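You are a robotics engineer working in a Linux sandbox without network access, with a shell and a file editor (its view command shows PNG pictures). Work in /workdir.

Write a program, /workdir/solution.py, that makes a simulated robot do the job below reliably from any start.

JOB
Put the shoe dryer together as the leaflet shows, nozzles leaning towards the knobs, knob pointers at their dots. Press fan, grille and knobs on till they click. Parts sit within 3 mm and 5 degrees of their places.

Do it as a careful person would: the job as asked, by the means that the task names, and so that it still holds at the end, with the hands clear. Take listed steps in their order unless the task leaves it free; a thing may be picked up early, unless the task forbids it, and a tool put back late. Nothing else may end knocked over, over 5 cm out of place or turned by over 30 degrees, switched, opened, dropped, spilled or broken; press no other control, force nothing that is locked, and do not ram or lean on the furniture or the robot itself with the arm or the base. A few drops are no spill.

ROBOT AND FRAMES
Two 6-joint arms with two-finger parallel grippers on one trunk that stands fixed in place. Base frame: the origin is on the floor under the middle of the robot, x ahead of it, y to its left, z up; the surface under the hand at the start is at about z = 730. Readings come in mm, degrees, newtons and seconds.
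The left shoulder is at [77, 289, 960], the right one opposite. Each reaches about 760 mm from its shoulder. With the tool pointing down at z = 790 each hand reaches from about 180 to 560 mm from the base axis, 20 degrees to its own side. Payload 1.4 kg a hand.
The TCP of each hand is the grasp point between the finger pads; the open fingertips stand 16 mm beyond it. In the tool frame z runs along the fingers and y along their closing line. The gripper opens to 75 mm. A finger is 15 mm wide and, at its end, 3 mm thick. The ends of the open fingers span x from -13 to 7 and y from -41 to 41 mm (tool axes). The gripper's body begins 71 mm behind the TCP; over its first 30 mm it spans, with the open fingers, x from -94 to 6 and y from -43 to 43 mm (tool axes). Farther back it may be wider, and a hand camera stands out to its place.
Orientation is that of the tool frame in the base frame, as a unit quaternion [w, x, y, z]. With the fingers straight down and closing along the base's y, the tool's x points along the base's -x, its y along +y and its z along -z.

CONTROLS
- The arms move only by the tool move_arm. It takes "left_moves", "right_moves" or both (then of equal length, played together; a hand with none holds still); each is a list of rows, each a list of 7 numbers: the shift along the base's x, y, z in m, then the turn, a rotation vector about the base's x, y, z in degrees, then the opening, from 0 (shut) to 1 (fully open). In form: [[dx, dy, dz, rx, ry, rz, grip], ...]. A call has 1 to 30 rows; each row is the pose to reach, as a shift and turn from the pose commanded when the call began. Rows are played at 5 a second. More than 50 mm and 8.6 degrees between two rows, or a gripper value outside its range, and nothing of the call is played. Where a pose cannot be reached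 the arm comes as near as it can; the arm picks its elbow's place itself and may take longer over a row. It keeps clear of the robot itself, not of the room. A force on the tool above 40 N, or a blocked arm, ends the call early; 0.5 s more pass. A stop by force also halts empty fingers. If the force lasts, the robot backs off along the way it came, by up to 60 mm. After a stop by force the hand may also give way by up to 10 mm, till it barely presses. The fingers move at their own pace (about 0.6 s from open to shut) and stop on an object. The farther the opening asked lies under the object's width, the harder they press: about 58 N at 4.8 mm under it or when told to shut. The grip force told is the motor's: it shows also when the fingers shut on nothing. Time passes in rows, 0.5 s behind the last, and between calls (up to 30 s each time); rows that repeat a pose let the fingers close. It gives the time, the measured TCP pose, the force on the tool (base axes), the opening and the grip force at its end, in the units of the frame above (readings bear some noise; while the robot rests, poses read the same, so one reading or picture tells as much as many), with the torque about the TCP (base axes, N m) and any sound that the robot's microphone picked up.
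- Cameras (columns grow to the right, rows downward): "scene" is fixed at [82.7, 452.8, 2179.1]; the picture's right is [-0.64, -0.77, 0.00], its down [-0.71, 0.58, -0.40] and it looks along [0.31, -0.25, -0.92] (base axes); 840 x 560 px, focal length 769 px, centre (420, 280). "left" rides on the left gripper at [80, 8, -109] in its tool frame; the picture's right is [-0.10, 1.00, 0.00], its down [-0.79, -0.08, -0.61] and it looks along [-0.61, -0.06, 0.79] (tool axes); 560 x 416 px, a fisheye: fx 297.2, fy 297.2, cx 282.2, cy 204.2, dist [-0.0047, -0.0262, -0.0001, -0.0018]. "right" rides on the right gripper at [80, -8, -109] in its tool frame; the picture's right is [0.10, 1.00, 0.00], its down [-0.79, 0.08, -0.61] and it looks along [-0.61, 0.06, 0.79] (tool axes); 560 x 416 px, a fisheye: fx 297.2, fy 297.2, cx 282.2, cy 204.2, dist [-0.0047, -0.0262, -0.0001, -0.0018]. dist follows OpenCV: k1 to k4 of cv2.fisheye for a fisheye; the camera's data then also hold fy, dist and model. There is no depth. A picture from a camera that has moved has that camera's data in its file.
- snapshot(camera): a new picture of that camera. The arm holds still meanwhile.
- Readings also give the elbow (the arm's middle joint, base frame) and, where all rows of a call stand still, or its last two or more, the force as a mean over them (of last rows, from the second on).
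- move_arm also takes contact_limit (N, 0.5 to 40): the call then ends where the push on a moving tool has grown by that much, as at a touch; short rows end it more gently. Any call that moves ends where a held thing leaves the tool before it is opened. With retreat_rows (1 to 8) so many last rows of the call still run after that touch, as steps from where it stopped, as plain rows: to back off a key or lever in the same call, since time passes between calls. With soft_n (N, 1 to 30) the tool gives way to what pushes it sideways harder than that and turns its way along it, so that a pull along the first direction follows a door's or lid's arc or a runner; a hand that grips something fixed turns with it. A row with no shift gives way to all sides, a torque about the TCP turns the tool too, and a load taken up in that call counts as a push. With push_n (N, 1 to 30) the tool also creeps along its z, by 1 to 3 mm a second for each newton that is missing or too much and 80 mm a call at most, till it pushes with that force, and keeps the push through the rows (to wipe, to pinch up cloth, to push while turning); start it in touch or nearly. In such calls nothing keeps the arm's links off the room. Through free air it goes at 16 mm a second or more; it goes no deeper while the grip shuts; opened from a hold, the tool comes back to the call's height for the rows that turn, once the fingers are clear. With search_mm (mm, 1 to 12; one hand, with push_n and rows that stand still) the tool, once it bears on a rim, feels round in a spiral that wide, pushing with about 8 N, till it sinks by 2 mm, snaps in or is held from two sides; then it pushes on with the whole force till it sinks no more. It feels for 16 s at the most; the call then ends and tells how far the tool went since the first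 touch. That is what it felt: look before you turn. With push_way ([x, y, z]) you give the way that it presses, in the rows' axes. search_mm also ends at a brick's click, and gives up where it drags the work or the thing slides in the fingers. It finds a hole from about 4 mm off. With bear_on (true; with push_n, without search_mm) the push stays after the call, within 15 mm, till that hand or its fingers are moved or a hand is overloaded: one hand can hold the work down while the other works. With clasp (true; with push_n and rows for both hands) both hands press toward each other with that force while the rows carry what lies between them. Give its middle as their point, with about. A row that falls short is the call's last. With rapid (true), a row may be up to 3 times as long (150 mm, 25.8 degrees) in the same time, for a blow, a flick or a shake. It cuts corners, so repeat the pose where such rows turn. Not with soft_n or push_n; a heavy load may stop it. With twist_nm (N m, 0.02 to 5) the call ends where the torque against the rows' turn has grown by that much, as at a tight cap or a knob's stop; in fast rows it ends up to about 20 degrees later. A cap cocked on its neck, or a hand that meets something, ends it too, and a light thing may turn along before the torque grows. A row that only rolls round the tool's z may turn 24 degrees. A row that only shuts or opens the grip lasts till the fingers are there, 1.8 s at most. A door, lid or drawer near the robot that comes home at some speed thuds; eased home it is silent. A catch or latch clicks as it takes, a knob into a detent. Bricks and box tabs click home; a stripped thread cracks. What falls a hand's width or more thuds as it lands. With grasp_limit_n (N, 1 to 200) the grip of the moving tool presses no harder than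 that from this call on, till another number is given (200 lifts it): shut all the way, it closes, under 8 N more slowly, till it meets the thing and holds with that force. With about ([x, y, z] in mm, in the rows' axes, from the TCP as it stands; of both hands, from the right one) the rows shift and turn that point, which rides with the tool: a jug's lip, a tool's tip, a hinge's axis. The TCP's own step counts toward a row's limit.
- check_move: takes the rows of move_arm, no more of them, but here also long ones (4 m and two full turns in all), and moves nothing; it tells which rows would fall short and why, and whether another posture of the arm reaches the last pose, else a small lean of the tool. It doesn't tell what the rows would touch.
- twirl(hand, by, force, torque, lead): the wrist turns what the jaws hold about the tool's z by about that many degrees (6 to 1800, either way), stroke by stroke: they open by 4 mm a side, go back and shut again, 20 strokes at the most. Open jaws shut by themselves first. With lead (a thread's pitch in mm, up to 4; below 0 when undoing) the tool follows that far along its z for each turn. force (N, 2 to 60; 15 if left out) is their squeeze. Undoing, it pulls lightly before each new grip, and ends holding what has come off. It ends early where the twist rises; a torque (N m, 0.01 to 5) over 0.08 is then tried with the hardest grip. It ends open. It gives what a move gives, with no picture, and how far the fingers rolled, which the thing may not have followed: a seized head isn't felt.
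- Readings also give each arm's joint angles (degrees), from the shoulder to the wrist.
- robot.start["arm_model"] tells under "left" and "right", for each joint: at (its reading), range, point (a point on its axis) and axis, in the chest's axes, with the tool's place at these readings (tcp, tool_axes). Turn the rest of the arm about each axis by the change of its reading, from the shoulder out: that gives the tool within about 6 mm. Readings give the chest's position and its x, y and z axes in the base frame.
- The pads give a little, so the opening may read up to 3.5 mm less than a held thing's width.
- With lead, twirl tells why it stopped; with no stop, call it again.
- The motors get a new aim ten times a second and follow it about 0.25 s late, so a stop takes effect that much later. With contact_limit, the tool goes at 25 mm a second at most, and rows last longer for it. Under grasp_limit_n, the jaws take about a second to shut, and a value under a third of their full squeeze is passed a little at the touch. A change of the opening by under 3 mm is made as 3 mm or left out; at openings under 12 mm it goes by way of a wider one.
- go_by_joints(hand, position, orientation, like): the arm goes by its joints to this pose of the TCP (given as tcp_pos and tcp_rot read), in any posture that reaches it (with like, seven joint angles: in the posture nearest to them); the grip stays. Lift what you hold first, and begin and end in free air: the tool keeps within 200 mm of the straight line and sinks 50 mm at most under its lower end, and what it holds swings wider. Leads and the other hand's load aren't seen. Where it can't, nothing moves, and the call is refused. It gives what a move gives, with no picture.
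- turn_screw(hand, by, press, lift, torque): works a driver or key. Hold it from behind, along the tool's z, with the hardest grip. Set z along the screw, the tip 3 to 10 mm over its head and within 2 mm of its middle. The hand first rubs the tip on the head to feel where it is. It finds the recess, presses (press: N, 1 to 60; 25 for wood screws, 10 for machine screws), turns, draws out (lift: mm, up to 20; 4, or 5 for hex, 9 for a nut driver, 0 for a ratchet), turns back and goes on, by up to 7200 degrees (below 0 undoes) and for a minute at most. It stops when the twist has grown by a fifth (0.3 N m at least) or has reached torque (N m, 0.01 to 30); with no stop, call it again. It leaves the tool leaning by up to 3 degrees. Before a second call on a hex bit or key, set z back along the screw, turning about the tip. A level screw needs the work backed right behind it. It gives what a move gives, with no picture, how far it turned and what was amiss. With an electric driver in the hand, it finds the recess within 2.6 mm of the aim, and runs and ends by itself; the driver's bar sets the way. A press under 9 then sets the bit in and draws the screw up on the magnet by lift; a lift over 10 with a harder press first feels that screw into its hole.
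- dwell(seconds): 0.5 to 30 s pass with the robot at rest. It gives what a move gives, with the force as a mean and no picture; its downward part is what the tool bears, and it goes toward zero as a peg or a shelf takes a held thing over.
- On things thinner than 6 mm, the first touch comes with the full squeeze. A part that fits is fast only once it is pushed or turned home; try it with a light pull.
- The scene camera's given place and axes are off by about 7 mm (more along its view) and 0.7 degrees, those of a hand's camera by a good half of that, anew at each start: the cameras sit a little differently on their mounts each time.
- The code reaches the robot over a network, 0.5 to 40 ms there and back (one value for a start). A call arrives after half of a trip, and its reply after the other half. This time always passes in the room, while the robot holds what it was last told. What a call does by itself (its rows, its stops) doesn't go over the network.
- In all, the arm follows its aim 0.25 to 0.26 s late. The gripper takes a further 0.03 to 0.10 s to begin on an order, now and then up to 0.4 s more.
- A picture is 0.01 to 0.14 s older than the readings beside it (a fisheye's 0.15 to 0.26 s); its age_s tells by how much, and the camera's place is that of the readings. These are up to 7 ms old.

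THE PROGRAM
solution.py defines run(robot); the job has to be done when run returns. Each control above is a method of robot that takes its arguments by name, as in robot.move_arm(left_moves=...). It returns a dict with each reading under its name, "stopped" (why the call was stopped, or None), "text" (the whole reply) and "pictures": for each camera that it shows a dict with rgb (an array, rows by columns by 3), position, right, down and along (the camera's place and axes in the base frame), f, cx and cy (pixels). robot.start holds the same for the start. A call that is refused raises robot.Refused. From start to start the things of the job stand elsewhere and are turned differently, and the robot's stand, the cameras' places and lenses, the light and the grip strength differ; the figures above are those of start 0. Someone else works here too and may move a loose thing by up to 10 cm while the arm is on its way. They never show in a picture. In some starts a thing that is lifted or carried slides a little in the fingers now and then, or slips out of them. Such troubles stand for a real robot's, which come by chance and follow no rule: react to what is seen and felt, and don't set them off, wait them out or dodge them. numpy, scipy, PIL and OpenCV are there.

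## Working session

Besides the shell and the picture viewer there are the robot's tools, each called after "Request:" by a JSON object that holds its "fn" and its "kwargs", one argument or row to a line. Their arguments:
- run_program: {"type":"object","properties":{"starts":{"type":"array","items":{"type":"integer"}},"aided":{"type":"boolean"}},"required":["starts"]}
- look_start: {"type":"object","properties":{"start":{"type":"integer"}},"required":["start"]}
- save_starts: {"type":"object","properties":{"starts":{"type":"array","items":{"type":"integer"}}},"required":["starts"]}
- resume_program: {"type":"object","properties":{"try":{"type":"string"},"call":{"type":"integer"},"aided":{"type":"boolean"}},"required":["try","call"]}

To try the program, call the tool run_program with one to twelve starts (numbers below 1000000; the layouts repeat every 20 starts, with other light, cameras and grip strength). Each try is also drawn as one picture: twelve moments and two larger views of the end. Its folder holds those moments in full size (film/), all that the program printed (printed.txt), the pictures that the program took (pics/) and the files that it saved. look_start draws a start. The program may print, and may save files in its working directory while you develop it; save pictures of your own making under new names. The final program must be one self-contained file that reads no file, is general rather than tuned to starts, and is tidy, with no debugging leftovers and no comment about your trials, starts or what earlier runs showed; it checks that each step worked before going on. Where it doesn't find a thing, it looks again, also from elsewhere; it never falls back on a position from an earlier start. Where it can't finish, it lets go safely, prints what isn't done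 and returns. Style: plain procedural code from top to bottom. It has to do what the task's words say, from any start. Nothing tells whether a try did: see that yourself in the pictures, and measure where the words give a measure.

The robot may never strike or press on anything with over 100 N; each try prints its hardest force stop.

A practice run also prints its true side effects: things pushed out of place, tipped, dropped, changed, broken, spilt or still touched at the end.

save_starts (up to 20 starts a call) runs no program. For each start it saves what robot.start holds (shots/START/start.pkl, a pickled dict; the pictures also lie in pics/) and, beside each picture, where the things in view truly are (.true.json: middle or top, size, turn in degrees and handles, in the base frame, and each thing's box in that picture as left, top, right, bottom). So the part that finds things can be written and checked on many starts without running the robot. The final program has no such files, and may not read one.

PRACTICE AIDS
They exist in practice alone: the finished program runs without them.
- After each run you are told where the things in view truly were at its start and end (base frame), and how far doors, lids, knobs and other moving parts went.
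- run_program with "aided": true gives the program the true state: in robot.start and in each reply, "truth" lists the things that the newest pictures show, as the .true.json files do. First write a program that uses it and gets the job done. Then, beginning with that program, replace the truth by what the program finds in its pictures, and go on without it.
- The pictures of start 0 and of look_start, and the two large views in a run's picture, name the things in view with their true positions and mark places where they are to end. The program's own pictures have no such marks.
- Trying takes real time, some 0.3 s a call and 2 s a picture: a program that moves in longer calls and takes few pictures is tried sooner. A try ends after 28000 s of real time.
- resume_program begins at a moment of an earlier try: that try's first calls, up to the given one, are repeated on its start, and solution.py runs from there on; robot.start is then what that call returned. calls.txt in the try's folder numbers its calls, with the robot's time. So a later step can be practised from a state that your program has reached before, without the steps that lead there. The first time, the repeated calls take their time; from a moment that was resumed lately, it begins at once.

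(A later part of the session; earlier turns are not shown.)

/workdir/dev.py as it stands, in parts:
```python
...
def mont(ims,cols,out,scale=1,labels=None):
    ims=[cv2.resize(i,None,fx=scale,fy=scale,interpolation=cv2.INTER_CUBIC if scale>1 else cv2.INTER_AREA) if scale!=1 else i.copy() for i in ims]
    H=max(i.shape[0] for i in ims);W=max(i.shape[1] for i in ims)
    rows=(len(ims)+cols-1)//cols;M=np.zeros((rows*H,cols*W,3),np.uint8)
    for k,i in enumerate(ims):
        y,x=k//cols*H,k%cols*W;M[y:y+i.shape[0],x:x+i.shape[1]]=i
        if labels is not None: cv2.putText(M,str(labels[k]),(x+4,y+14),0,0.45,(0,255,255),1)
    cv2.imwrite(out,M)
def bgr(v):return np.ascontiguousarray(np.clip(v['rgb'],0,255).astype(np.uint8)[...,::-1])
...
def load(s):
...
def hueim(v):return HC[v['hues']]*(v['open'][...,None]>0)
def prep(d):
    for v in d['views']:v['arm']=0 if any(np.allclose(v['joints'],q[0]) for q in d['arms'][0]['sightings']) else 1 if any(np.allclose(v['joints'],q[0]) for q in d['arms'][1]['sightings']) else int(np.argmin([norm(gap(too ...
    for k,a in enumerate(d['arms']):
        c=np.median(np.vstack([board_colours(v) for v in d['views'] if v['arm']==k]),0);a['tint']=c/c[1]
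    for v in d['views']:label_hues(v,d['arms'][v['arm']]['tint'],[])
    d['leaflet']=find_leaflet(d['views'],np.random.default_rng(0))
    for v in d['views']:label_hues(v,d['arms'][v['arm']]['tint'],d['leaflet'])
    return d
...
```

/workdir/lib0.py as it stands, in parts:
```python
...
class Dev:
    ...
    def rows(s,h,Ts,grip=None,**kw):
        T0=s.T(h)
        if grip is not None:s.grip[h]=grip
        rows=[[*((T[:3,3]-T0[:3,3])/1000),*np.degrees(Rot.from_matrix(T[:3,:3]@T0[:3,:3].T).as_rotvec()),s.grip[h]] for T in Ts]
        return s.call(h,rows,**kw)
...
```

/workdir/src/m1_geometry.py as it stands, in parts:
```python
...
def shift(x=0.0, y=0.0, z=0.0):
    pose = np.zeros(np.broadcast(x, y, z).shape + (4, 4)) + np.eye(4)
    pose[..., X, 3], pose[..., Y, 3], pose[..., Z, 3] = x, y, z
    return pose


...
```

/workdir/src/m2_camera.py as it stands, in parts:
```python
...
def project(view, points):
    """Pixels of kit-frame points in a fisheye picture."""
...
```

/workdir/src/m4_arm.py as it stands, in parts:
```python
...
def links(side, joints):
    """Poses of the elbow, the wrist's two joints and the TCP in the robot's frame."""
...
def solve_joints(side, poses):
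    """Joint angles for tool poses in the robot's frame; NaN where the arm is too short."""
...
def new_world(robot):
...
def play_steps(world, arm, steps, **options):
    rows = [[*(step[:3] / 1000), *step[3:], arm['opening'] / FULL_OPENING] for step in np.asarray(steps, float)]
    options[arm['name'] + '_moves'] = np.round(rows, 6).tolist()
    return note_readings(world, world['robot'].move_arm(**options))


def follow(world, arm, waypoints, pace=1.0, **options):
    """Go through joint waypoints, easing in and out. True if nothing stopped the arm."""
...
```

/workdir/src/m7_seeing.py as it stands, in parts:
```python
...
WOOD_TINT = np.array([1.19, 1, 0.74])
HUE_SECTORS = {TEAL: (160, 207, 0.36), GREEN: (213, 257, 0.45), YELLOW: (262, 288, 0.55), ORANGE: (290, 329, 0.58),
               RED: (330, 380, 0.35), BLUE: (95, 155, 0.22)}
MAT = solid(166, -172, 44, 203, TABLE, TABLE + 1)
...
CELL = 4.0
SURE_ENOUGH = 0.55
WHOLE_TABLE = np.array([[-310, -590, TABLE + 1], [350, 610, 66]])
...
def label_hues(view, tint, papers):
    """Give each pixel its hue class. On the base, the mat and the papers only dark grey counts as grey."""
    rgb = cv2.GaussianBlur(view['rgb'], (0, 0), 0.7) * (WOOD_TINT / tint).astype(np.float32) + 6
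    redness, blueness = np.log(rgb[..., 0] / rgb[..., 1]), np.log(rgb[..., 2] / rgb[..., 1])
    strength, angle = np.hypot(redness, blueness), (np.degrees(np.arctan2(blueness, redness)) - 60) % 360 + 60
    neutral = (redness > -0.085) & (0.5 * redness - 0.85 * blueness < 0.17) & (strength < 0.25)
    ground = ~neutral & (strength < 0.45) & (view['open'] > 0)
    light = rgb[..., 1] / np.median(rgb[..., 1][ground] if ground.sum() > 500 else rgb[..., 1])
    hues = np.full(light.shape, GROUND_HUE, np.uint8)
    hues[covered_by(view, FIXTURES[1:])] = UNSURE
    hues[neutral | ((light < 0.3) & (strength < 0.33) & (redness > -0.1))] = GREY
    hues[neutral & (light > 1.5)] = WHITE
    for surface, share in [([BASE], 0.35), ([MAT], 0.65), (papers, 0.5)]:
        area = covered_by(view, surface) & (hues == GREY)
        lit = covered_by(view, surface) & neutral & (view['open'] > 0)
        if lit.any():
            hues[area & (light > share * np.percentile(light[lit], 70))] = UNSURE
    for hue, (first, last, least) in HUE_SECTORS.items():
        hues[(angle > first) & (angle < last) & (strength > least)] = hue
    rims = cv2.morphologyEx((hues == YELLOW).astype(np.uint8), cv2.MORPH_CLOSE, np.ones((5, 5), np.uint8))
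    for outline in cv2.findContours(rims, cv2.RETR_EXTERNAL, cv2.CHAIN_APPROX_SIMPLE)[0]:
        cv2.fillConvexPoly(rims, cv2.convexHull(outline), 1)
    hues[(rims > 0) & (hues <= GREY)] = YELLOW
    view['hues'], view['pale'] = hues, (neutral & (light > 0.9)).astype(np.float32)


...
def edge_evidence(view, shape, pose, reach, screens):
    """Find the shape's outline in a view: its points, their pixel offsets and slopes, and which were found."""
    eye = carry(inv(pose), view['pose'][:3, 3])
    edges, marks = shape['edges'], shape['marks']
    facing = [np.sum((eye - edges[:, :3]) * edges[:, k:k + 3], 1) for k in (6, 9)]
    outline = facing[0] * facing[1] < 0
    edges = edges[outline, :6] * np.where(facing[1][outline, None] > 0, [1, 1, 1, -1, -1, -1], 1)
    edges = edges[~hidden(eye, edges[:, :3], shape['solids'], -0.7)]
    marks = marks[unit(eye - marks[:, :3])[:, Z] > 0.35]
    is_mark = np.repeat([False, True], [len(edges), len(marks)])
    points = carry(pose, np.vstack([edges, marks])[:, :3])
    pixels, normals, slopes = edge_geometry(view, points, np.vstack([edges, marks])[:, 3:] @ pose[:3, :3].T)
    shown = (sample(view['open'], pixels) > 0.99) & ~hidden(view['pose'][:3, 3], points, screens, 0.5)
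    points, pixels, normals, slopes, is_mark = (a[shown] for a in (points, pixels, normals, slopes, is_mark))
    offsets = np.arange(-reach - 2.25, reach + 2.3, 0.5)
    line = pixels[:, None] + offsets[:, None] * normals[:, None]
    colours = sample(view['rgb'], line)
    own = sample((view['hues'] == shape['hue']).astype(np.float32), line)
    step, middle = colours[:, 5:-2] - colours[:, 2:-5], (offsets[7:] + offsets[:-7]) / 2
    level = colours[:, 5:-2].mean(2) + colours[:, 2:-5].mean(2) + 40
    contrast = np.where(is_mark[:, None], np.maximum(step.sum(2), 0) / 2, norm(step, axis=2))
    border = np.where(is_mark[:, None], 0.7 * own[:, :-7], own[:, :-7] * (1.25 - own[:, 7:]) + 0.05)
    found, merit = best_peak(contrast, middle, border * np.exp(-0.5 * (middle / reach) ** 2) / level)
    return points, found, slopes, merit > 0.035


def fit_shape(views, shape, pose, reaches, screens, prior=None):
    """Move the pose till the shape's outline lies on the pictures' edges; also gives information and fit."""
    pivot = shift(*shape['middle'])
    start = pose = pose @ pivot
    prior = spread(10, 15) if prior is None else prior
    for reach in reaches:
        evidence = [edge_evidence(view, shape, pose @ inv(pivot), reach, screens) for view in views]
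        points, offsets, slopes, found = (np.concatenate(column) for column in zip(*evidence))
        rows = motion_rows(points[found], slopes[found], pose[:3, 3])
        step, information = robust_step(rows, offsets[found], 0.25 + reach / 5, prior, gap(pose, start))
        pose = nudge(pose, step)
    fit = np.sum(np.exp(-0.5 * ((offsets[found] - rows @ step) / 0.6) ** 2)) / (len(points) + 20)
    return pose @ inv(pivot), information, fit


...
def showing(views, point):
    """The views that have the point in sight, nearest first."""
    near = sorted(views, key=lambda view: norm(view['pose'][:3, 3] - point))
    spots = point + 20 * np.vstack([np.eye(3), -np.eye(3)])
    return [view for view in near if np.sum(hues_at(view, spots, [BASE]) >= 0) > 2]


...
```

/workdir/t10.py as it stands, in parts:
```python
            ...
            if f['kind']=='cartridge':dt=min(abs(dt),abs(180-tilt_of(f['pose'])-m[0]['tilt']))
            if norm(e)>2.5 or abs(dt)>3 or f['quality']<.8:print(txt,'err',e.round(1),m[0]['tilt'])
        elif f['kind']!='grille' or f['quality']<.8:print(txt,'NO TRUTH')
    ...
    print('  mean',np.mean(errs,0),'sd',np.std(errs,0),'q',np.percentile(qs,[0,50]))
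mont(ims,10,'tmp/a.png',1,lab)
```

View /workdir/tmp/a.png

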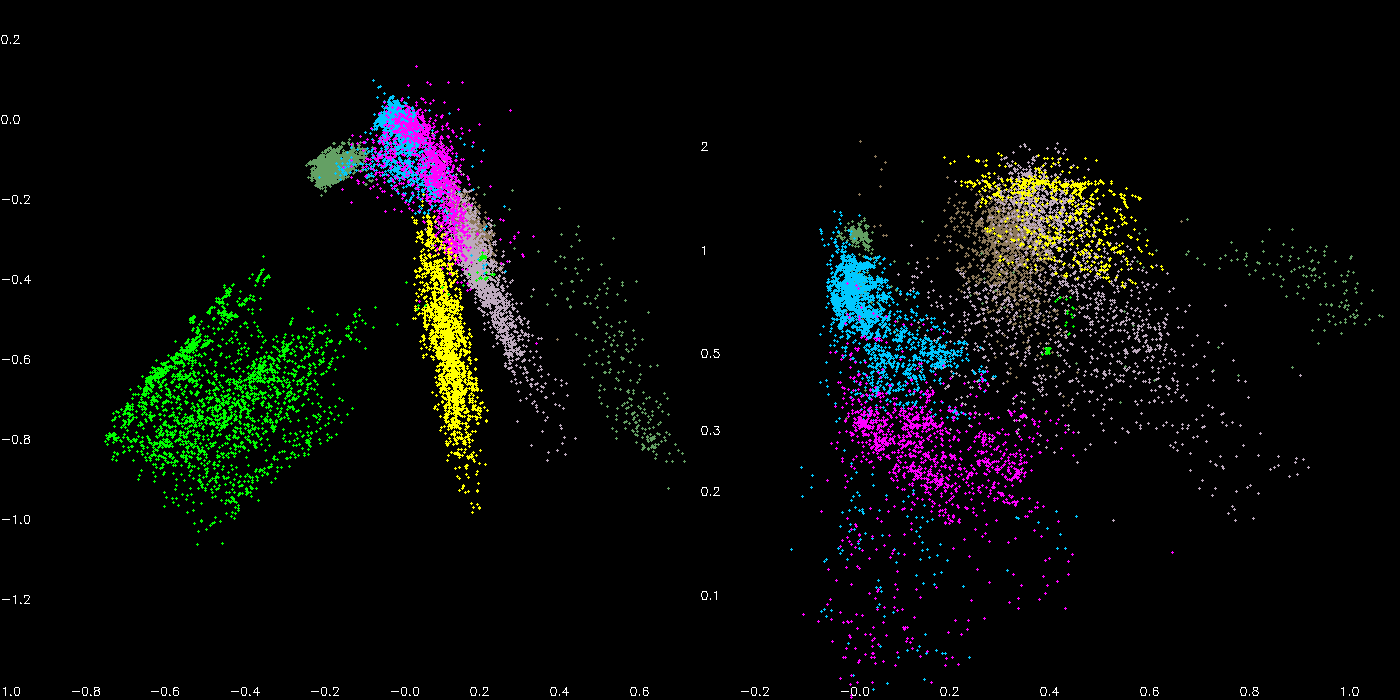

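```bash
cd /workdir && python3 - <<'E'
s=open('src/m7_seeing.py').read()
s=s.replace("""HUE_SECTORS = {TEAL: (160, 207, 0.36), GREEN: (213, 257, 0.45), YELLOW: (262, 288, 0.55), ORANGE: (290, 329, 0.58),
               RED: (330, 380, 0.35), BLUE: (95, 155, 0.22)}""","""HUE_SECTORS = {TEAL: (160, 207, 0.36), GREEN: (213, 264, 0.45), YELLOW: (271, 287, 0.32), ORANGE: (300, 329, 0.58),
               RED: (330, 380, 0.35), BLUE: (95, 155, 0.22)}""")
s=s.replace("""    neutral = (redness > -0.085) & (0.5 * redness - 0.85 * blueness < 0.17) & (strength < 0.25)
""","""    warmth = 0.5 * redness - 0.85 * blueness
    neutral = (redness > -0.085) & (warmth < 0.17) & (strength < 0.25)
""")
s=s.replace("""    hues[neutral | ((light < 0.3) & (strength < 0.33) & (redness > -0.1))] = GREY
""","""    tinged = np.interp(light, [0.25, 0.35, 0.5, 0.7, 1], [0.47, 0.39, 0.27, 0.21, 0.17])
    hues[neutral | ((warmth < tinged) & (strength < tinged + 0.05) & (redness > -0.085))] = GREY
""")
s=s.replace("""    return points, found, slopes, merit > 0.035
""","""    telling = np.where(is_mark, 1, 1 - 0.6 * own[:, -4:].mean(1))
    return points, found, slopes, merit > 0.03, np.maximum(telling, merit > 0.03)
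""")
s=s.replace("points, offsets, slopes, found = (np","points, offsets, slopes, found, telling = (np").replace("/ (len(points) + 20)","/ (telling.sum() + 20)")
s=s.replace("SURE_ENOUGH = 0.55","SURE_ENOUGH = 0.35")
open('src/m7_seeing.py','w').write(s)
s=open('t10.py').read()
s=s.replace("f['quality']<.8","f['quality']<.6").replace("mont(ims,10,'tmp/a.png',1,lab)","    mont(ims,10,f'tmp/f{s}.png',1,lab)")
open('t10.py','w').write(s)
E
export OMP_NUM_THREADS=1 OPENBLAS_NUM_THREADS=1; (python3 t10.py 0 1 2 3 4 5 6 7 8 9 > tmp/o1.txt 2>&1 & python3 t10.py 10 11 12 13 14 15 16 17 18 19 > tmp/o2.txt 2>&1; wait); cat tmp/o1.txt tmp/o2.txt
```

```text
start 0 time 20 n 23
  dust filter q 0.78 fit 0.68 c [-145. -355.  -51.] tilt 2 NO TRUTH
  dust filter q 0.71 fit 0.64 c [-146. -355.  -51.] tilt 2 NO TRUTH
  short duct  q 0.53 fit 0.33 c [216.  59. -54.] tilt 96 NO TRUTH
  short duct  q 0.45 fit 0.29 c [225. 122. -46.] tilt 94 NO TRUTH
  short duct  q 0.43 fit 0.26 c [180. 105. -30.] tilt 70 NO TRUTH
  long duct   q 0.41 fit 0.33 c [-224.  487.   12.] tilt 160 NO TRUTH
  long duct   q 0.36 fit 0.19 c [261. 147. -31.] tilt 110 NO TRUTH
  long duct   q 0.36 fit 0.23 c [-227.  406.   16.] tilt 107 NO TRUTH
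  MISSED long duct [216. 117. -51.] 88
  MISSED long duct [204.  66. -56.] 90
  mean [0.08 0.03 1.16] sd [0.37 0.51 0.41] q [0.68 0.9 ]
start 1 time 19 n 22
  dust filter q 0.75 fit 0.68 c [-175. -320.  -51.] tilt 1 NO TRUTH
  dust filter q 0.75 fit 0.75 c [-175. -320.  -51.] tilt 1 NO TRUTH
  short duct  q 0.65 fit 0.42 c [ 92. 458. -49.] tilt 87 NO TRUTH
  dust filter q 0.62 fit 0.70 c [-175. -320.  -51.] tilt 1 NO TRUTH
  long duct   q 0.41 fit 0.33 c [321. 127. -51.] tilt 84 NO TRUTH
  short duct  q 0.37 fit 0.24 c [281. 599.  24.] tilt 147 NO TRUTH
  MISSED long duct [ 95. 467. -56.] 90
  mean [ 0.15 -0.01  0.96] sd [0.33 0.46 0.66] q [0.71 0.95]
start 2 time 18 n 19
  dust filter q 0.78 fit 0.54 c [-170. -341.  -51.] tilt 4 err [ 0.  -1.5  1.4] 0
  dust filter q 0.61 fit 0.54 c [-170. -341.  -50.] tilt 3 NO TRUTH
  dust filter q 0.61 fit 0.55 c [-170. -341.  -51.] tilt 3 NO TRUTH
  long duct   q 0.56 fit 0.40 c [ 55. 478. -53.] tilt 93 err [2.1 2.1 3.3] 90
  long duct   q 0.55 fit 0.34 c [175.  88. -55.] tilt 91 err [ 0.3 -1.7  0.5] 90
  nozzle      q 0.35 fit 0.27 c [ 202. -210.  -43.] tilt 96 NO TRUTH
  MISSED long duct [-119.  488.  -56.] 90
  mean [ 0.14 -0.14  1.24] sd [0.73 0.85 0.73] q [0.55 0.84]
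start 3 time 19 n 22
  timer knob  q 0.87 fit 0.50 c [-207.  -58.  -56.] tilt 41 err [ 1.7 -0.6  1.9] 89
  short duct  q 0.68 fit 0.41 c [156. 309. -50.] tilt 93 NO TRUTH
  dust filter q 0.63 fit 0.54 c [-155. -376.  -50.] tilt 3 NO TRUTH
  dust filter q 0.56 fit 0.51 c [-155. -376.  -50.] tilt 3 NO TRUTH
  long duct   q 0.44 fit 0.32 c [ 106. -566.   44.] tilt 132 NO TRUTH
  short duct  q 0.41 fit 0.30 c [  71. -543.   63.] tilt 132 NO TRUTH
  long duct   q 0.38 fit 0.31 c [ 138. -570.   38.] tilt 131 NO TRUTH
  fan wheel   q 0.35 fit 0.27 c [ 105. -496.  -41.] tilt 158 NO TRUTH
  long duct   q 0.35 fit 0.24 c [ 200. -586.   17.] tilt 107 NO TRUTH
  MISSED long duct [164. 318. -52.] 94
  MISSED fan wheel [ 171. -195.  -58.] 0
  mean [ 0.46 -0.05  1.05] sd [0.49 0.71 0.49] q [0.71 0.87]
start 4 time 19 n 21
  heat knob   q 0.92 fit 0.51 c [-216.   83.  -56.] tilt 24 err [ 2.9 -0.3  2. ] 89
  short duct  q 0.80 fit 0.51 c [ 80. 270.   9.] tilt 178 NO TRUTH
  short duct  q 0.76 fit 0.48 c [159. 391.  -4.] tilt 177 NO TRUTH
  dust filter q 0.75 fit 0.63 c [-191. -329.  -49.] tilt 3 NO TRUTH
  cartridge   q 0.61 fit 0.41 c [116. 234. -29.] tilt 113 NO TRUTH
  heat knob   q 0.53 fit 0.33 c [-223.   96.  -41.] tilt 91 NO TRUTH
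  dust filter q 0.49 fit 0.31 c [-192. -325.  -38.] tilt 25 NO TRUTH
  cartridge   q 0.41 fit 0.29 c [-191.  325.    5.] tilt 142 NO TRUTH
  MISSED long duct [159. 389. -19.] 0
  MISSED long duct [ 79. 270.  -6.] 0
  MISSED long duct [210.  29. -52.] 90
  mean [ 0.17 -0.12  1.5 ] sd [1.07 0.39 0.43] q [0.79 0.89]
start 5 time 19 n 21
  dust filter q 0.73 fit 0.65 c [-126. -366.  -51.] tilt 1 NO TRUTH
  dust filter q 0.71 fit 0.66 c [-126. -366.  -51.] tilt 1 NO TRUTH
  cartridge   q 0.68 fit 0.70 c [-185.  374.  -37.] tilt 2 NO TRUTH
  fan wheel   q 0.47 fit 0.32 c [-192. -239.  -46.] tilt 19 err [-7.4 -2.4  0.9] 0
  fan wheel   q 0.41 fit 0.29 c [ 119. -470.  -45.] tilt 153 NO TRUTH
  long duct   q 0.40 fit 0.33 c [-232.  365.    4.] tilt 84 NO TRUTH
  MISSED long duct [-68. 485. -52.] 90
  mean [-0.33 -0.03  1.04] sd [1.93 0.76 0.52] q [0.47 0.87]
start 6 time 19 n 20
  short duct  q 0.93 fit 0.55 c [ 79. 270.   2.] tilt 180 NO TRUTH
  short duct  q 0.65 fit 0.43 c [ 87. 468. -51.] tilt 91 NO TRUTH
  dust filter q 0.60 fit 0.58 c [-145. -374.  -50.] tilt 3 NO TRUTH
  nozzle      q 0.59 fit 0.58 c [  31. -378.  -15.] tilt 1 NO TRUTH
  dust filter q 0.52 fit 0.59 c [-145. -374.  -61.] tilt 176 NO TRUTH
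  short duct  q 0.50 fit 0.32 c [162.  41. -27.] tilt 169 err [ 1.7 -2.4  4.1] 0
  MISSED long duct [ 80. 475. -52.] 90
  MISSED long duct [ 79. 270.  -6.] 0
  mean [ 0.17 -0.15  1.48] sd [0.49 0.78 0.86] q [0.5  0.96]
start 7 time 20 n 19
  dust filter q 0.77 fit 0.69 c [-100. -379.  -51.] tilt 1 NO TRUTH
  dust filter q 0.65 fit 0.62 c [-100. -380.  -51.] tilt 1 NO TRUTH
  cartridge   q 0.61 fit 0.59 c [-63. 323. -34.] tilt 179 NO TRUTH
  short duct  q 0.55 fit 0.31 c [ 37. 252. -14.] tilt 177 err [ 0.  -2.1  5. ] 4
  MISSED fan wheel [156. -98. -58.] 0
  mean [ 0.21 -0.07  1.48] sd [0.47 0.64 1.03] q [0.55 0.93]
start 8 time 20 n 19
  dust filter q 0.65 fit 0.66 c [-145. -378.  -61.] tilt 177 NO TRUTH
  short duct  q 0.53 fit 0.29 c [172. 323. -46.] tilt 80 NO TRUTH
  grille      q 0.37 fit 0.31 c [-233.  234.   16.] tilt 97 NO TRUTH
  fan wheel   q 0.36 fit 0.27 c [ 138. -482.  -49.] tilt 24 NO TRUTH
  MISSED long duct [174. 323. -46.] 77
  MISSED fan wheel [ -92. -190.  -47.] 0
  mean [-0.04  0.01  1.05] sd [0.43 0.49 0.69] q [0.63 0.88]
start 9 time 22 n 21
  dust filter q 0.72 fit 0.63 c [-136. -378.  -51.] tilt 1 NO TRUTH
  dust filter q 0.64 fit 0.64 c [-136. -378.  -51.] tilt 1 NO TRUTH
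  cartridge   q 0.63 fit 0.66 c [ 39. 272. -36.] tilt 1 NO TRUTH
  cartridge   q 0.58 fit 0.59 c [-152.  327.  -36.] tilt 3 NO TRUTH
  short duct  q 0.39 fit 0.30 c [-100.   78.  -31.] tilt 88 NO TRUTH
  short duct  q 0.39 fit 0.27 c [202. 417. -45.] tilt 89 NO TRUTH
  MISSED long duct [196. 418. -52.] 90
  MISSED fan wheel [-140. -179.  -47.] 0
  mean [ 0.14 -0.09  0.98] sd [0.38 0.49 0.45] q [0.69 0.87]
start 10 time 19 n 19
  dust filter q 0.64 fit 0.53 c [-171. -354.  -51.] tilt 2 NO TRUTH
  dust filter q 0.61 fit 0.58 c [-171. -354.  -51.] tilt 1 NO TRUTH
  dust filter q 0.58 fit 0.60 c [-171. -354.  -51.] tilt 2 NO TRUTH
  cartridge   q 0.40 fit 0.30 c [-141.  293.  -32.] tilt 5 NO TRUTH
  MISSED long duct [176. 357. -53.] 86
  MISSED long duct [-128.  483.  -56.] 90
  mean [ 0.36 -0.04  1.01] sd [0.45 0.25 0.45] q [0.79 0.91]
start 11 time 19 n 17
  short duct  q 0.70 fit 0.41 c [191. 154. -55.] tilt 90 NO TRUTH
  fan wheel   q 0.53 fit 0.40 c [-174. -165.  -46.] tilt 1 err [ 0.2 -0.1  1.3] 0
  MISSED long duct [203. 154. -56.] 90
  mean [-0.08 -0.12  1.14] sd [0.45 0.53 0.62] q [0.53 0.84]
start 12 time 18 n 21
  long duct   q 0.59 fit 0.35 c [ 15. 333. -21.] tilt 55 err [ 5.  -0.6 -2.9] 56
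  dust filter q 0.57 fit 0.51 c [-180. -368.  -50.] tilt 2 NO TRUTH
  nozzle      q 0.55 fit 0.60 c [ 175. -190.  -26.] tilt 1 NO TRUTH
  nozzle      q 0.55 fit 0.59 c [ 175. -190.  -25.] tilt 1 NO TRUTH
  nozzle      q 0.54 fit 0.58 c [ 175. -190.  -25.] tilt 1 NO TRUTH
  nozzle      q 0.52 fit 0.54 c [ 247. -319.  -44.] tilt 123 NO TRUTH
  MISSED long duct [-55. 483. -52.] 90
  mean [ 0.73 -0.19  0.86] sd [1.24 0.41 1.12] q [0.59 0.81]
start 13 time 18 n 23
  short duct  q 0.75 fit 0.49 c [167. 307. -56.] tilt 90 NO TRUTH
  nozzle      q 0.57 fit 0.60 c [ 167. -127.  -26.] tilt 1 NO TRUTH
  nozzle      q 0.56 fit 0.61 c [ 167. -127.  -26.] tilt 1 NO TRUTH
  dust filter q 0.56 fit 0.59 c [-154. -372.  -61.] tilt 177 NO TRUTH
  nozzle      q 0.54 fit 0.59 c [ 168. -127.  -26.] tilt 1 NO TRUTH
  fan wheel   q 0.50 fit 0.36 c [ 135. -496.  -54.] tilt 154 NO TRUTH
  fan wheel   q 0.48 fit 0.30 c [ 117. -469.  -37.] tilt 33 NO TRUTH
  MISSED long duct [178. 302. -56.] 90
  mean [0.13 0.07 1.01] sd [0.64 0.41 0.47] q [0.64 0.87]
start 14 time 18 n 22
  dust filter q 0.81 fit 0.71 c [-103. -370.  -51.] tilt 1 NO TRUTH
  dust filter q 0.80 fit 0.72 c [-103. -370.  -51.] tilt 1 NO TRUTH
  nozzle      q 0.66 fit 0.68 c [ 164. -300.  -26.] tilt 0 NO TRUTH
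  short duct  q 0.59 fit 0.39 c [-64. 497. -53.] tilt 92 NO TRUTH
  fan wheel   q 0.50 fit 0.34 c [ 119. -468.  -39.] tilt 29 NO TRUTH
  short duct  q 0.45 fit 0.31 c [178. 116. -34.] tilt 111 NO TRUTH
  fan wheel   q 0.41 fit 0.30 c [ 141. -514.  -47.] tilt 16 NO TRUTH
  fan wheel   q 0.40 fit 0.30 c [  69. -455.  -57.] tilt 156 NO TRUTH
  MISSED long duct [173. 300. -40.] 74
  MISSED long duct [-62. 488. -56.] 90
  MISSED short duct [162. 118. -47.] 77
  mean [0.17 0.12 1.12] sd [0.42 0.34 0.36] q [0.76 1.  ]
start 15 time 19 n 21
  dust filter q 0.70 fit 0.61 c [-189. -305.  -50.] tilt 2 NO TRUTH
  dust filter q 0.70 fit 0.63 c [-189. -305.  -50.] tilt 2 NO TRUTH
  dust filter q 0.69 fit 0.61 c [-189. -305.  -50.] tilt 2 NO TRUTH
  short duct  q 0.54 fit 0.32 c [-56. 272. -19.] tilt 1 err [0.5 0.5 1. ] 0
  fan wheel   q 0.49 fit 0.35 c [ 135. -485.  -48.] tilt 29 NO TRUTH
  long duct   q 0.43 fit 0.26 c [206. 215. -47.] tilt 92 NO TRUTH
  MISSED short duct [178. 223. -52.] 90
  mean [0.07 0.06 1.23] sd [0.29 0.38 0.45] q [0.54 0.89]
start 16 time 20 n 20
  timer knob  q 0.82 fit 0.44 c [-215.   -4.  -56.] tilt 13 err [ 2.5 -0.1  2.2] 89
  dust filter q 0.74 fit 0.65 c [-169. -352.  -51.] tilt 3 NO TRUTH
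  dust filter q 0.64 fit 0.67 c [-169. -352.  -51.] tilt 3 NO TRUTH
  long duct   q 0.41 fit 0.29 c [299.  99. -45.] tilt 90 NO TRUTH
  fan wheel   q 0.36 fit 0.23 c [ 140. -491.  -52.] tilt 10 NO TRUTH
  MISSED long duct [174. 155. -45.] 74
  mean [ 0.26 -0.09  1.29] sd [0.8  0.45 0.54] q [0.72 0.84]
start 17 time 22 n 29
  cartridge   q 1.07 fit 0.70 c [-117.  433.  -63.] tilt 86 err [-0.1  0.7  0.8] 90
  dust filter q 0.83 fit 0.78 c [-149. -327.  -61.] tilt 178 NO TRUTH
  dust filter q 0.75 fit 0.78 c [-149. -327.  -61.] tilt 178 NO TRUTH
  long duct   q 0.71 fit 0.44 c [123. 464. -50.] tilt 93 err [1.5 0.4 2. ] 90
  dust filter q 0.70 fit 0.73 c [-150. -327.  -51.] tilt 1 NO TRUTH
  dust filter q 0.66 fit 0.72 c [-150. -327.  -51.] tilt 1 NO TRUTH
  dust filter q 0.66 fit 0.71 c [-150. -326.  -51.] tilt 1 NO TRUTH
  long duct   q 0.56 fit 0.44 c [-244. -537.   18.] tilt 120 NO TRUTH
  fan wheel   q 0.46 fit 0.35 c [ 129. -479.  -53.] tilt 155 NO TRUTH
  long duct   q 0.45 fit 0.39 c [-232. -470.   89.] tilt 158 NO TRUTH
  nozzle      q 0.43 fit 0.43 c [  45. -283.   12.] tilt 66 NO TRUTH
  fan wheel   q 0.41 fit 0.27 c [ 109. -460.  -36.] tilt 151 NO TRUTH
  long duct   q 0.40 fit 0.41 c [-236. -552.   55.] tilt 102 NO TRUTH
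  long duct   q 0.39 fit 0.28 c [-111. -504.   35.] tilt 117 NO TRUTH
  short duct  q 0.35 fit 0.30 c [-218. -591.   16.] tilt 121 NO TRUTH
  MISSED dryer nozzle [ -12. -380.  -15.] 4
  mean [0.32 0.   1.09] sd [0.51 0.49 0.64] q [0.68 0.93]
start 18 time 21 n 22
  dust filter q 0.70 fit 0.62 c [-137. -298.  -51.] tilt 1 NO TRUTH
  long duct   q 0.68 fit 0.44 c [-32. 489. -52.] tilt 91 err [ 3.   2.5 -0.1] 90
  dust filter q 0.57 fit 0.55 c [-136. -298.  -51.] tilt 1 NO TRUTH
  nozzle      q 0.57 fit 0.60 c [ 162. -382.  -25.] tilt 1 NO TRUTH
  short duct  q 0.36 fit 0.29 c [-231. -291.   36.] tilt 99 NO TRUTH
  grille      q 0.35 fit 0.28 c [-228.   60.   35.] tilt 100 NO TRUTH
  mean [0.21 0.04 1.06] sd [0.9  0.79 0.7 ] q [0.68 0.88]
start 19 time 20 n 20
  dust filter q 0.66 fit 0.58 c [-148. -375.  -51.] tilt 2 NO TRUTH
  short duct  q 0.64 fit 0.38 c [ 51. 457. -50.] tilt 92 NO TRUTH
  nozzle      q 0.59 fit 0.58 c [ 164. -347.  -25.] tilt 0 NO TRUTH
  cartridge   q 0.51 fit 0.42 c [-172.  423.  -62.] tilt 93 NO TRUTH
  fan wheel   q 0.37 fit 0.22 c [  71. -454.  -50.] tilt 150 NO TRUTH
  MISSED long duct [171.  70. -37.] 68
  MISSED long duct [ 51. 469. -56.] 90
  mean [ 0.09 -0.06  1.21] sd [0.58 0.3  0.46] q [0.74 0.89]
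```

```bash
cd /workdir && cat > t15.py <<'E'
from dev import *
ims=[]
for s,c in((0,(210,90,-52)),(2,(-119,488,-56)),(4,(159,389,-19)),(9,(196,418,-52)),(8,(-92,-190,-47))):
    d=prep(load(s));c=np.array(c,float);W=showing(d['views'],c)[:8];row=[[],[]]
    for v in W:
        u=project(v,c);w=int(75*297/norm(v['pose'][:3,3]-c))
        for r,im in zip(row,(bgr(v),hueim(v))):r.append(cv2.resize(cv2.getRectSubPix(im,(2*w,2*w),(float(np.clip(u[0],0,559)),float(np.clip(u[1],0,415)))),(160,160),interpolation=cv2.INTER_CUBIC))
    for r in row:ims+=r+[r[0]*0]*(8-len(r))
mont(ims,8,'tmp/a.png')
E
python3 t15.py
```

```text
(no output)
```

View /workdir/tmp/a.png

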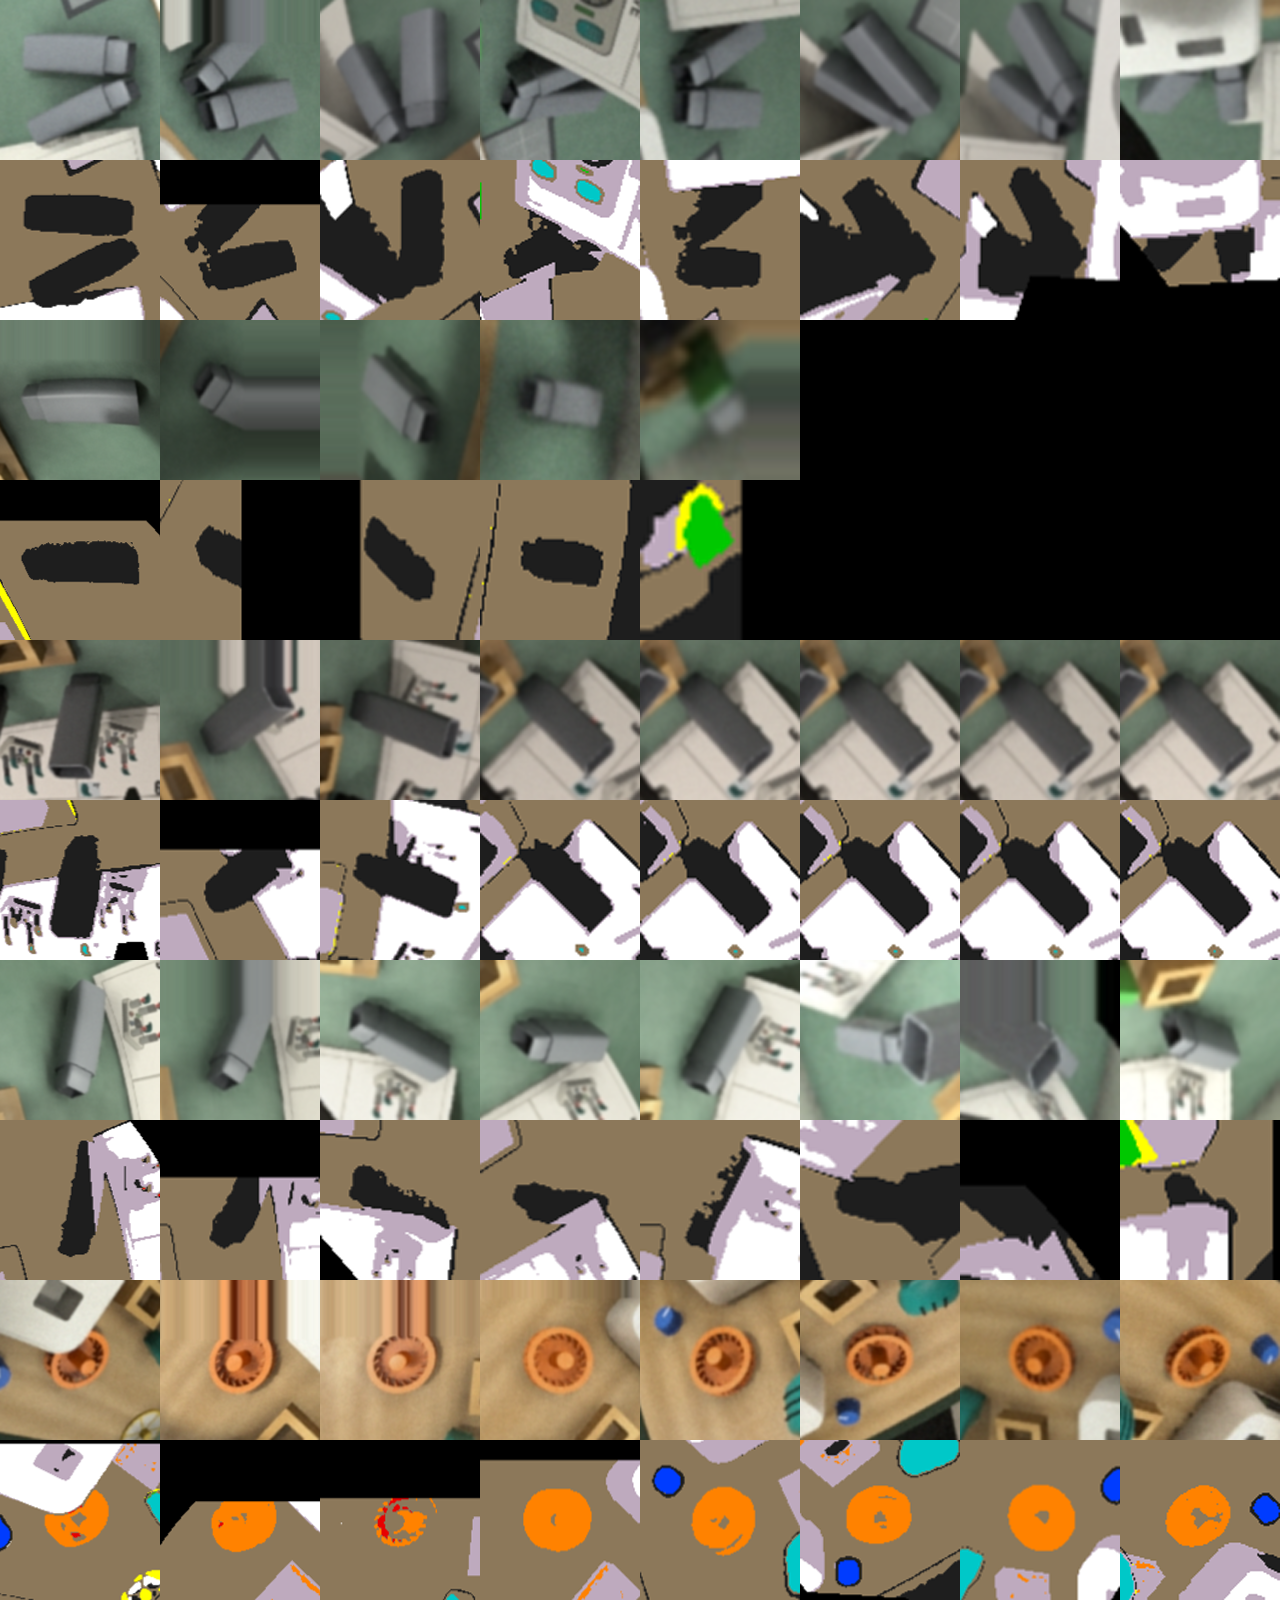

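```bash
cd /workdir && python3 - <<'E'
from dev import *
for s in range(20):
    d=load(s);J=np.array([v['joints'] for v in d['views']]);D=np.abs(J[1:]-J[:-1]).max(1)
    if D.min()<5:print(s,D.round())
d=pickle.load(open('runs/010_start4/log.pkl','rb'))
for i,(n,kw,r) in enumerate(d['log']):
    if n=='move_arm' and ('short' in r['text'] or 'reach' in r['text'] or r['stopped']):print(i,r['text'][:260].replace('\n',' | '))
print(np.array([v['joints'] for v in d['views']]).round())
E
```

```text
4 [42. 11. 31. 43. 80. 55. 68. 77. 75. 37. 30. 45. 32. 54.  5.  0.  0.  0. 90.]
17 [ 46.  35.  56.  74.   0.   0.   0.   0.  58.  54.  35.  30.  40.  39.  37. 105.  47.  44.  35.]
65 time: 106.0 | left_tcp_pos: [227.4, 303.1, 908.0] | left_tcp_rot: [0.158, 0.243, 0.947, 0.142] | left_ft_force: [-1.0, 0.5, -0.2] | left_torque: [0.02, 0.01, -0.03] | left_gripper_width: 0.0 | left_finger_force: 34.3 | left_joint angles: [19.6, -31.6, 0.0, 145.5, 48.9, 107.
67 time: 106.8 | left_tcp_pos: [227.4, 303.2, 908.0] | left_tcp_rot: [0.158, 0.243, 0.947, 0.142] | left_ft_force: [-0.8, 0.9, -0.1] | left_torque: [0.01, 0.0, -0.03] | left_gripper_width: 0.0 | left_finger_force: 34.5 | left_joint angles: [19.6, -31.6, 0.0, 145.5, 48.9, 107.7
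69 time: 107.6 | left_tcp_pos: [227.4, 303.1, 908.0] | left_tcp_rot: [0.158, 0.243, 0.947, 0.142] | left_ft_force: [-0.1, 0.2, -0.8] | left_torque: [0.0, -0.01, 0.02] | left_gripper_width: 0.0 | left_finger_force: 34.0 | left_joint angles: [19.6, -31.6, 0.0, 145.5, 48.9, 107.7
71 time: 108.4 | left_tcp_pos: [227.4, 303.1, 908.1] | left_tcp_rot: [0.158, 0.243, 0.947, 0.142] | left_ft_force: [0.1, 0.9, -0.1] | left_torque: [-0.05, -0.01, -0.03] | left_gripper_width: 0.0 | left_finger_force: 34.4 | left_joint angles: [19.6, -31.6, 0.0, 145.5, 48.9, 107
[[  48.   32.   82.   44.   17. -100.]
 [   6.   40.   60.   69.  -11. -104.]
 [  -5.   43.   62.   67.   -5. -105.]
 [ -35.   22.   94.   77.  -17.  -95.]
 [   8.  -14.  133.   36.    9. -103.]
 [  16.  -34.  137.   50.   -2.  -22.]
 [  21.  -12.  115.   70.   -1.   32.]
 [  24.   45.   48.   77.   17.   27.]
 [ -20.   24.  106.   42.  -45.  103.]
 [  35.   29.   85.   39.   29.   28.]
 [  25.   36.   76.   76.   10.   56.]
 [  -4.   13.  103.   49.    9.   81.]
 [ -31.    3.  135.    4.   -9.   94.]
 [ -32.   -5.  135.   37.  -38.   70.]
 [ -17.  -33.  146.   49.  -19.   17.]
 [ -20.  -32.  146.   49.  -18.   12.]
 [ -20.  -32.  146.   49.  -18.   12.]
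 [ -20.  -32.  146.   49.  -18.   12.]
 [ -20.  -32.  146.   49.  -18.   12.]
 [  29.  -34.  156.   25.   11.  102.]]
```

```bash
cd /workdir && python3 - <<'E'
from dev import *
for s in (4,17):
    d=pickle.load(open(f'runs/010_start{s}/log.pkl','rb'));k=0
    for i,(n,kw,r) in enumerate(d['log']):
        if n=='move_arm' and ('short' in r['text'] or 'reach' in r['text'] or r['stopped']):
            k+=1
            if k<3:print(i,r['stopped'],'|',[l for l in r['text'].split('\n') if not l.startswith(('left_t','right_t','left_f','right_f','chest'))]);print(np.array(list(kw.values())[0])[[0,1,2,-1]]*[1000,1000,1000,1,1,1,1]);print(d['log'][i-2][2]['left_joint angles'],d['log'][i-2][2]['right_joint angles'])
E
```

```text
65 None | ['time: 106.0', 'left_gripper_width: 0.0', 'left_joint angles: [19.6, -31.6, 0.0, 145.5, 48.9, 107.7, -11.8]', 'left_elbow: [-51.0, 340.0, 1184.9]', "left hand out of reach, approached as far as the arm can: row 2 (row 2: the arm would meet the robot's body; short by 37.0 mm and 7.0 degrees)", 'right_gripper_width: 0.0', 'right_joint angles: [-40.0, -4.3, 0.0, 103.9, 65.9, 89.4, 0.0]', 'right_elbow: [60.0, -299.9, 1223.2]', "left joints allow a turn about the tool's z of: [100.0, 0.0]"]
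[[   6.3   -16.4     0.24   -3.02   -0.89    1.24    0.  ]
 [  16.32  -51.39    0.93   -9.13   -1.95    3.79    0.  ]
 [  22.5   -88.84    1.97  -15.21   -2.06    6.44    0.  ]
 [  12.45 -217.82    7.92  -32.75    3.69   15.95    0.  ]]
[17.2, -32.8, 0.0, 146.3, 49.2, 108.9, -16.6] [-40.0, -4.3, 0.0, 103.9, 65.9, 89.4, 0.0]
67 None | ['time: 106.8', 'left_gripper_width: 0.0', 'left_joint angles: [19.6, -31.6, 0.0, 145.5, 48.9, 107.7, -11.8]', 'left_elbow: [-51.0, 340.0, 1184.9]', "left hand out of reach, approached as far as the arm can: row 1 (row 1: the arm would meet the robot's body; short by 9.0 mm and 4.0 degrees)", 'right_gripper_width: 0.0', 'right_joint angles: [-40.0, -4.3, 0.0, 103.9, 65.9, 89.4, 0.0]', 'right_elbow: [60.0, -299.9, 1223.2]', "left joints allow a turn about the tool's z of: [100.0, 0.0]"]
[[  6.3   -5.36   4.31  -1.95  -0.21   3.03   0.  ]
 [ 19.92 -15.99  12.47  -5.79  -0.57   9.13   0.  ]
 [ 34.85 -26.38  19.99  -9.56  -0.83  15.28   0.  ]
 [303.86 -77.44  48.2  -51.93   5.22 100.18   0.  ]]
[19.6, -31.6, 0.0, 145.5, 48.9, 107.7, -11.8] [-40.0, -4.3, 0.0, 103.9, 65.9, 89.4, 0.0]
44 None | ['time: 78.3', 'left_gripper_width: 0.0', 'left_joint angles: [-39.5, -4.8, 0.0, 104.3, 65.5, 90.4, 0.3]', 'left_elbow: [58.0, 299.1, 1222.8]', 'right_gripper_width: 0.0', 'right_joint angles: [-39.7, -52.7, 0.0, 166.4, 27.4, 51.4, 32.5]', 'right_elbow: [-85.9, -179.0, 1120.0]', "right hand out of reach, approached as far as the arm can: row 1 (row 1: the arm would meet the robot's body; short by 6.0 mm and 4.0 degrees)", "right joints allow a turn about the tool's z of: [40.0, 0.0]"]
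[[  0.91  -2.33   5.78  -2.04   1.21   2.93   0.  ]
 [  3.94  -8.05  16.33  -5.9    3.45   9.02   0.  ]
 [  8.55 -14.9   25.41  -9.46   5.41  15.38   0.  ]
 [ 91.34 -77.23  33.48 -27.15   9.09  73.96   0.  ]]
[-39.6, -4.8, 0.0, 104.3, 65.5, 90.4, 0.3] [-39.7, -52.7, 0.0, 166.4, 27.3, 51.4, 32.5]
46 None | ['time: 79.1', 'left_gripper_width: 0.0', 'left_joint angles: [-39.5, -4.8, 0.0, 104.3, 65.5, 90.4, 0.3]', 'left_elbow: [58.0, 299.1, 1222.8]', 'right_gripper_width: 0.0', 'right_joint angles: [-39.7, -52.7, 0.0, 166.4, 27.4, 51.4, 32.5]', 'right_elbow: [-85.9, -179.0, 1120.0]', "right hand out of reach, approached as far as the arm can: row 1 (row 1: the arm would meet the robot's body; short by 7.0 mm and 4.0 degrees)", "right joints allow a turn about the tool's z of: [40.0, 0.0]"]
[[  2.35  -3.36   4.95  -2.75   0.41   2.54   0.  ]
 [  8.1  -10.73  14.18  -8.14   1.18   7.74   0.  ]
 [ 15.26 -18.78  22.51 -13.39   1.88  13.1    0.  ]
 [300.14 -63.84  -2.73 -81.91  -7.8  130.2    0.  ]]
[-39.5, -4.8, 0.0, 104.3, 65.5, 90.4, 0.3] [-39.7, -52.7, 0.0, 166.4, 27.4, 51.4, 32.5]
```

```bash
cd /workdir && cp solution.py survey_run.py && cat > solution.py <<'E'
import sys
sys.path.insert(0,'/workdir')
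from dev import *
def run(robot):
    t=time.time();w=new_world(robot);L,Rr=w['arms'];rg=np.random.default_rng(0)
    for arm in w['arms']:follow(w,arm,[np.array([40.0*arm['side'],-5,105,65,0,0])])
    out=[]
    for arm in w['arms']:
        side=arm['side']
        follow(w,arm,[np.array([-10.0*side,20,90,65,0,0])])
        here=links(side,arm['joints'])[-1];n=0
        while n<(700 if side==1 else 150):
            T=shift(rg.uniform(130,330),side*rg.uniform(-150,560),rg.uniform(745,1000) if n%2 else rg.uniform(745,830))@rot(Z,rg.uniform(0,360))@rot(Y,180-60*rg.random()**.7)@rot(Z,rg.uniform(0,360))
            q=solve_joints(side,T)
            if not np.minimum(q-JOINT_LOW,JOINT_HIGH-q).min()>3:continue
            q0=arm['joints'];mid=q.copy();mid[1:4]=q0[1:4];mid[0]=np.clip(q[0],-60,60)
            path=np.vstack([np.linspace(q0,mid,7)[1:],np.linspace(mid,q,25)[1:]])
            st=gap(here,links(side,path)[-1]);rows=[[*(s[:3]/1000),*s[3:],0.6 if n%4<2 else 0.] for s in st]
            try:r=robot.check_move(**{arm['name']+'_moves':np.round(rows,6).tolist()})
            except robot.Refused as e:out.append((side,path,'REF '+str(e),0));n+=1;continue
            out.append((side,path,r['text'],rows[0][6]));n+=1
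        follow(w,arm,[np.array([40.0*arm['side'],-5,105,65,0,0])])
    pickle.dump(out,open('probe.pkl','wb'));print(round(time.time()-t))
E
```

```text
(no output)
```

Request:
{"fn": "run_program", "kwargs": {
  "starts": [5],
  "aided": true
}}

```text
start 5: the program ran to its end; ended at 35 s after 856 calls; force stops 0; side effects: none; picture: runs/012_start5/film.png
truly, at the start (base frame, mm): long duct middle [463.0, 429.0, 792.0], turned 0.0 degrees; dryer nozzle middle [523.0, -104.0, 784.0], turned 86.0 degrees; long duct middle [313.0, 227.0, 792.0], turned -56.0 degrees; dryer nozzle middle [617.0, -242.0, 741.0], turned 105.0 degrees; long duct middle [559.0, 149.0, 781.0], turned 81.0 degrees; dryer nozzle middle [409.0, -228.0, 784.0], turned 172.0 degrees; long duct middle [331.0, 526.0, 748.0], turned -116.0 degrees; dryer nozzle middle [379.0, -299.0, 786.0], turned -90.0 degrees; short duct middle [348.0, 295.0, 780.0], turned -167.0 degrees; charcoal cartridge middle [215.0, 415.0, 763.0], turned 162.0 degrees; short duct middle [541.0, 301.0, 769.0], turned -6.0 degrees; charcoal cartridge middle [438.0, 209.0, 763.0], turned -155.0 degrees; dust filter middle [273.0, -325.0, 748.0], turned 172.0 degrees; heat knob middle [283.0, 83.0, 750.0], turned 160.0 degrees; timer knob middle [217.0, -16.0, 750.0], turned -119.0 degrees; fan wheel middle [214.0, -196.0, 753.0], turned 21.0 degrees
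truly, at the end (base frame, mm): long duct middle [463.0, 429.0, 792.0], turned 0.0 degrees; dryer nozzle middle [523.0, -104.0, 784.0], turned 86.0 degrees; long duct middle [313.0, 227.0, 792.0], turned -56.0 degrees; dryer nozzle middle [617.0, -242.0, 741.0], turned 105.0 degrees; long duct middle [559.0, 149.0, 781.0], turned 81.0 degrees; dryer nozzle middle [409.0, -228.0, 784.0], turned 172.0 degrees; long duct middle [331.0, 526.0, 748.0], turned -116.0 degrees; dryer nozzle middle [379.0, -299.0, 786.0], turned -90.0 degrees; short duct middle [348.0, 295.0, 780.0], turned -167.0 degrees; charcoal cartridge middle [215.0, 415.0, 763.0], turned 162.0 degrees; short duct middle [541.0, 301.0, 769.0], turned -6.0 degrees; charcoal cartridge middle [438.0, 209.0, 763.0], turned -155.0 degrees; dust filter middle [273.0, -325.0, 748.0], turned 172.0 degrees; heat knob middle [283.0, 83.0, 750.0], turned 160.0 degrees; timer knob middle [217.0, -16.0, 750.0], turned -119.0 degrees; fan wheel middle [214.0, -196.0, 753.0], turned 21.0 degrees
68
```

```bash
cd /workdir && python3 - <<'E'
from dev import *
import re,collections
O=pickle.load(open('runs/012_start5/probe.pkl','rb'))
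C=collections.Counter(re.sub(r'[\d.]+','#',o[2])[:230] for o in O)
for k,n in C.most_common(12):print(n,k)
print([o[2] for o in O if 'body' in o[2]][:3])
E
```

```text
528 every row is in reach
19 left hand would fall short: row #, #, #, #, #, # (row #: the arm would meet the robot's body; short by # mm and # degrees; no clear posture reaches the last pose from here)
15 left hand would fall short: row #, #, #, #, #, #, #, #, #, # (row #: the arm would meet the robot's body; short by # mm and # degrees; no clear posture reaches the last pose from here)
14 left hand would fall short: row #, #, #, #, #, #, #, # (row #: the arm would meet the robot's body; short by # mm and # degrees; no clear posture reaches the last pose from here)
13 left hand would fall short: row #, #, #, #, #, #, #, #, #, #, #, #, # (row #: the arm would meet the robot's body; short by # mm and # degrees; no clear posture reaches the last pose from here)
13 left hand would fall short: row #, #, #, #, #, #, # (row #: the arm would meet the robot's body; short by # mm and # degrees; no clear posture reaches the last pose from here)
13 left hand would fall short: row #, #, #, # (row #: the arm would meet the robot's body; short by # mm and # degrees; no clear posture reaches the last pose from here)
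12 left hand would fall short: row # (row #: the arm would meet the robot's body; short by # mm and # degrees; no clear posture reaches the last pose from here; it does with the tool turned by [-#, #, #] degrees about the base axes)
11 left hand would fall short: row #, #, #, #, # (row #: the arm would meet the robot's body; short by # mm and # degrees; no clear posture reaches the last pose from here)
10 left hand would fall short: row #, #, #, #, #, #, #, #, # (row #: the arm would meet the robot's body; short by # mm and # degrees; no clear posture reaches the last pose from here)
9 left hand would fall short: row #, #, #, #, #, #, #, #, #, #, #, # (row #: the arm would meet the robot's body; short by # mm and # degrees; no clear posture reaches the last pose from here)
8 left hand would fall short: row #, #, #, #, #, #, #, #, #, #, # (row #: the arm would meet the robot's body; short by # mm and # degrees; no clear posture reaches the last pose from here)
["left hand would fall short: row 18, 19, 20, 21, 22, 23, 24, 25, 26, 27, 28, 29, 30 (row 18: the arm would meet the robot's body; short by 4.0 mm and 0.0 degrees; no clear posture reaches the last pose from here)", "left hand would fall short: row 17, 18, 19, 20, 21, 22, 23, 24, 25, 26, 27, 28, 29, 30 (row 17: the arm would meet the robot's body; short by 15.0 mm and 2.0 degrees; no clear posture reaches the last pose from here)", "left hand would fall short: row 22, 23, 24, 25, 26, 27, 28, 29, 30 (row 22: the arm would meet the robot's body; short by 6.0 mm and 1.0 degrees; no clear posture reaches the last pose from here)"]
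```

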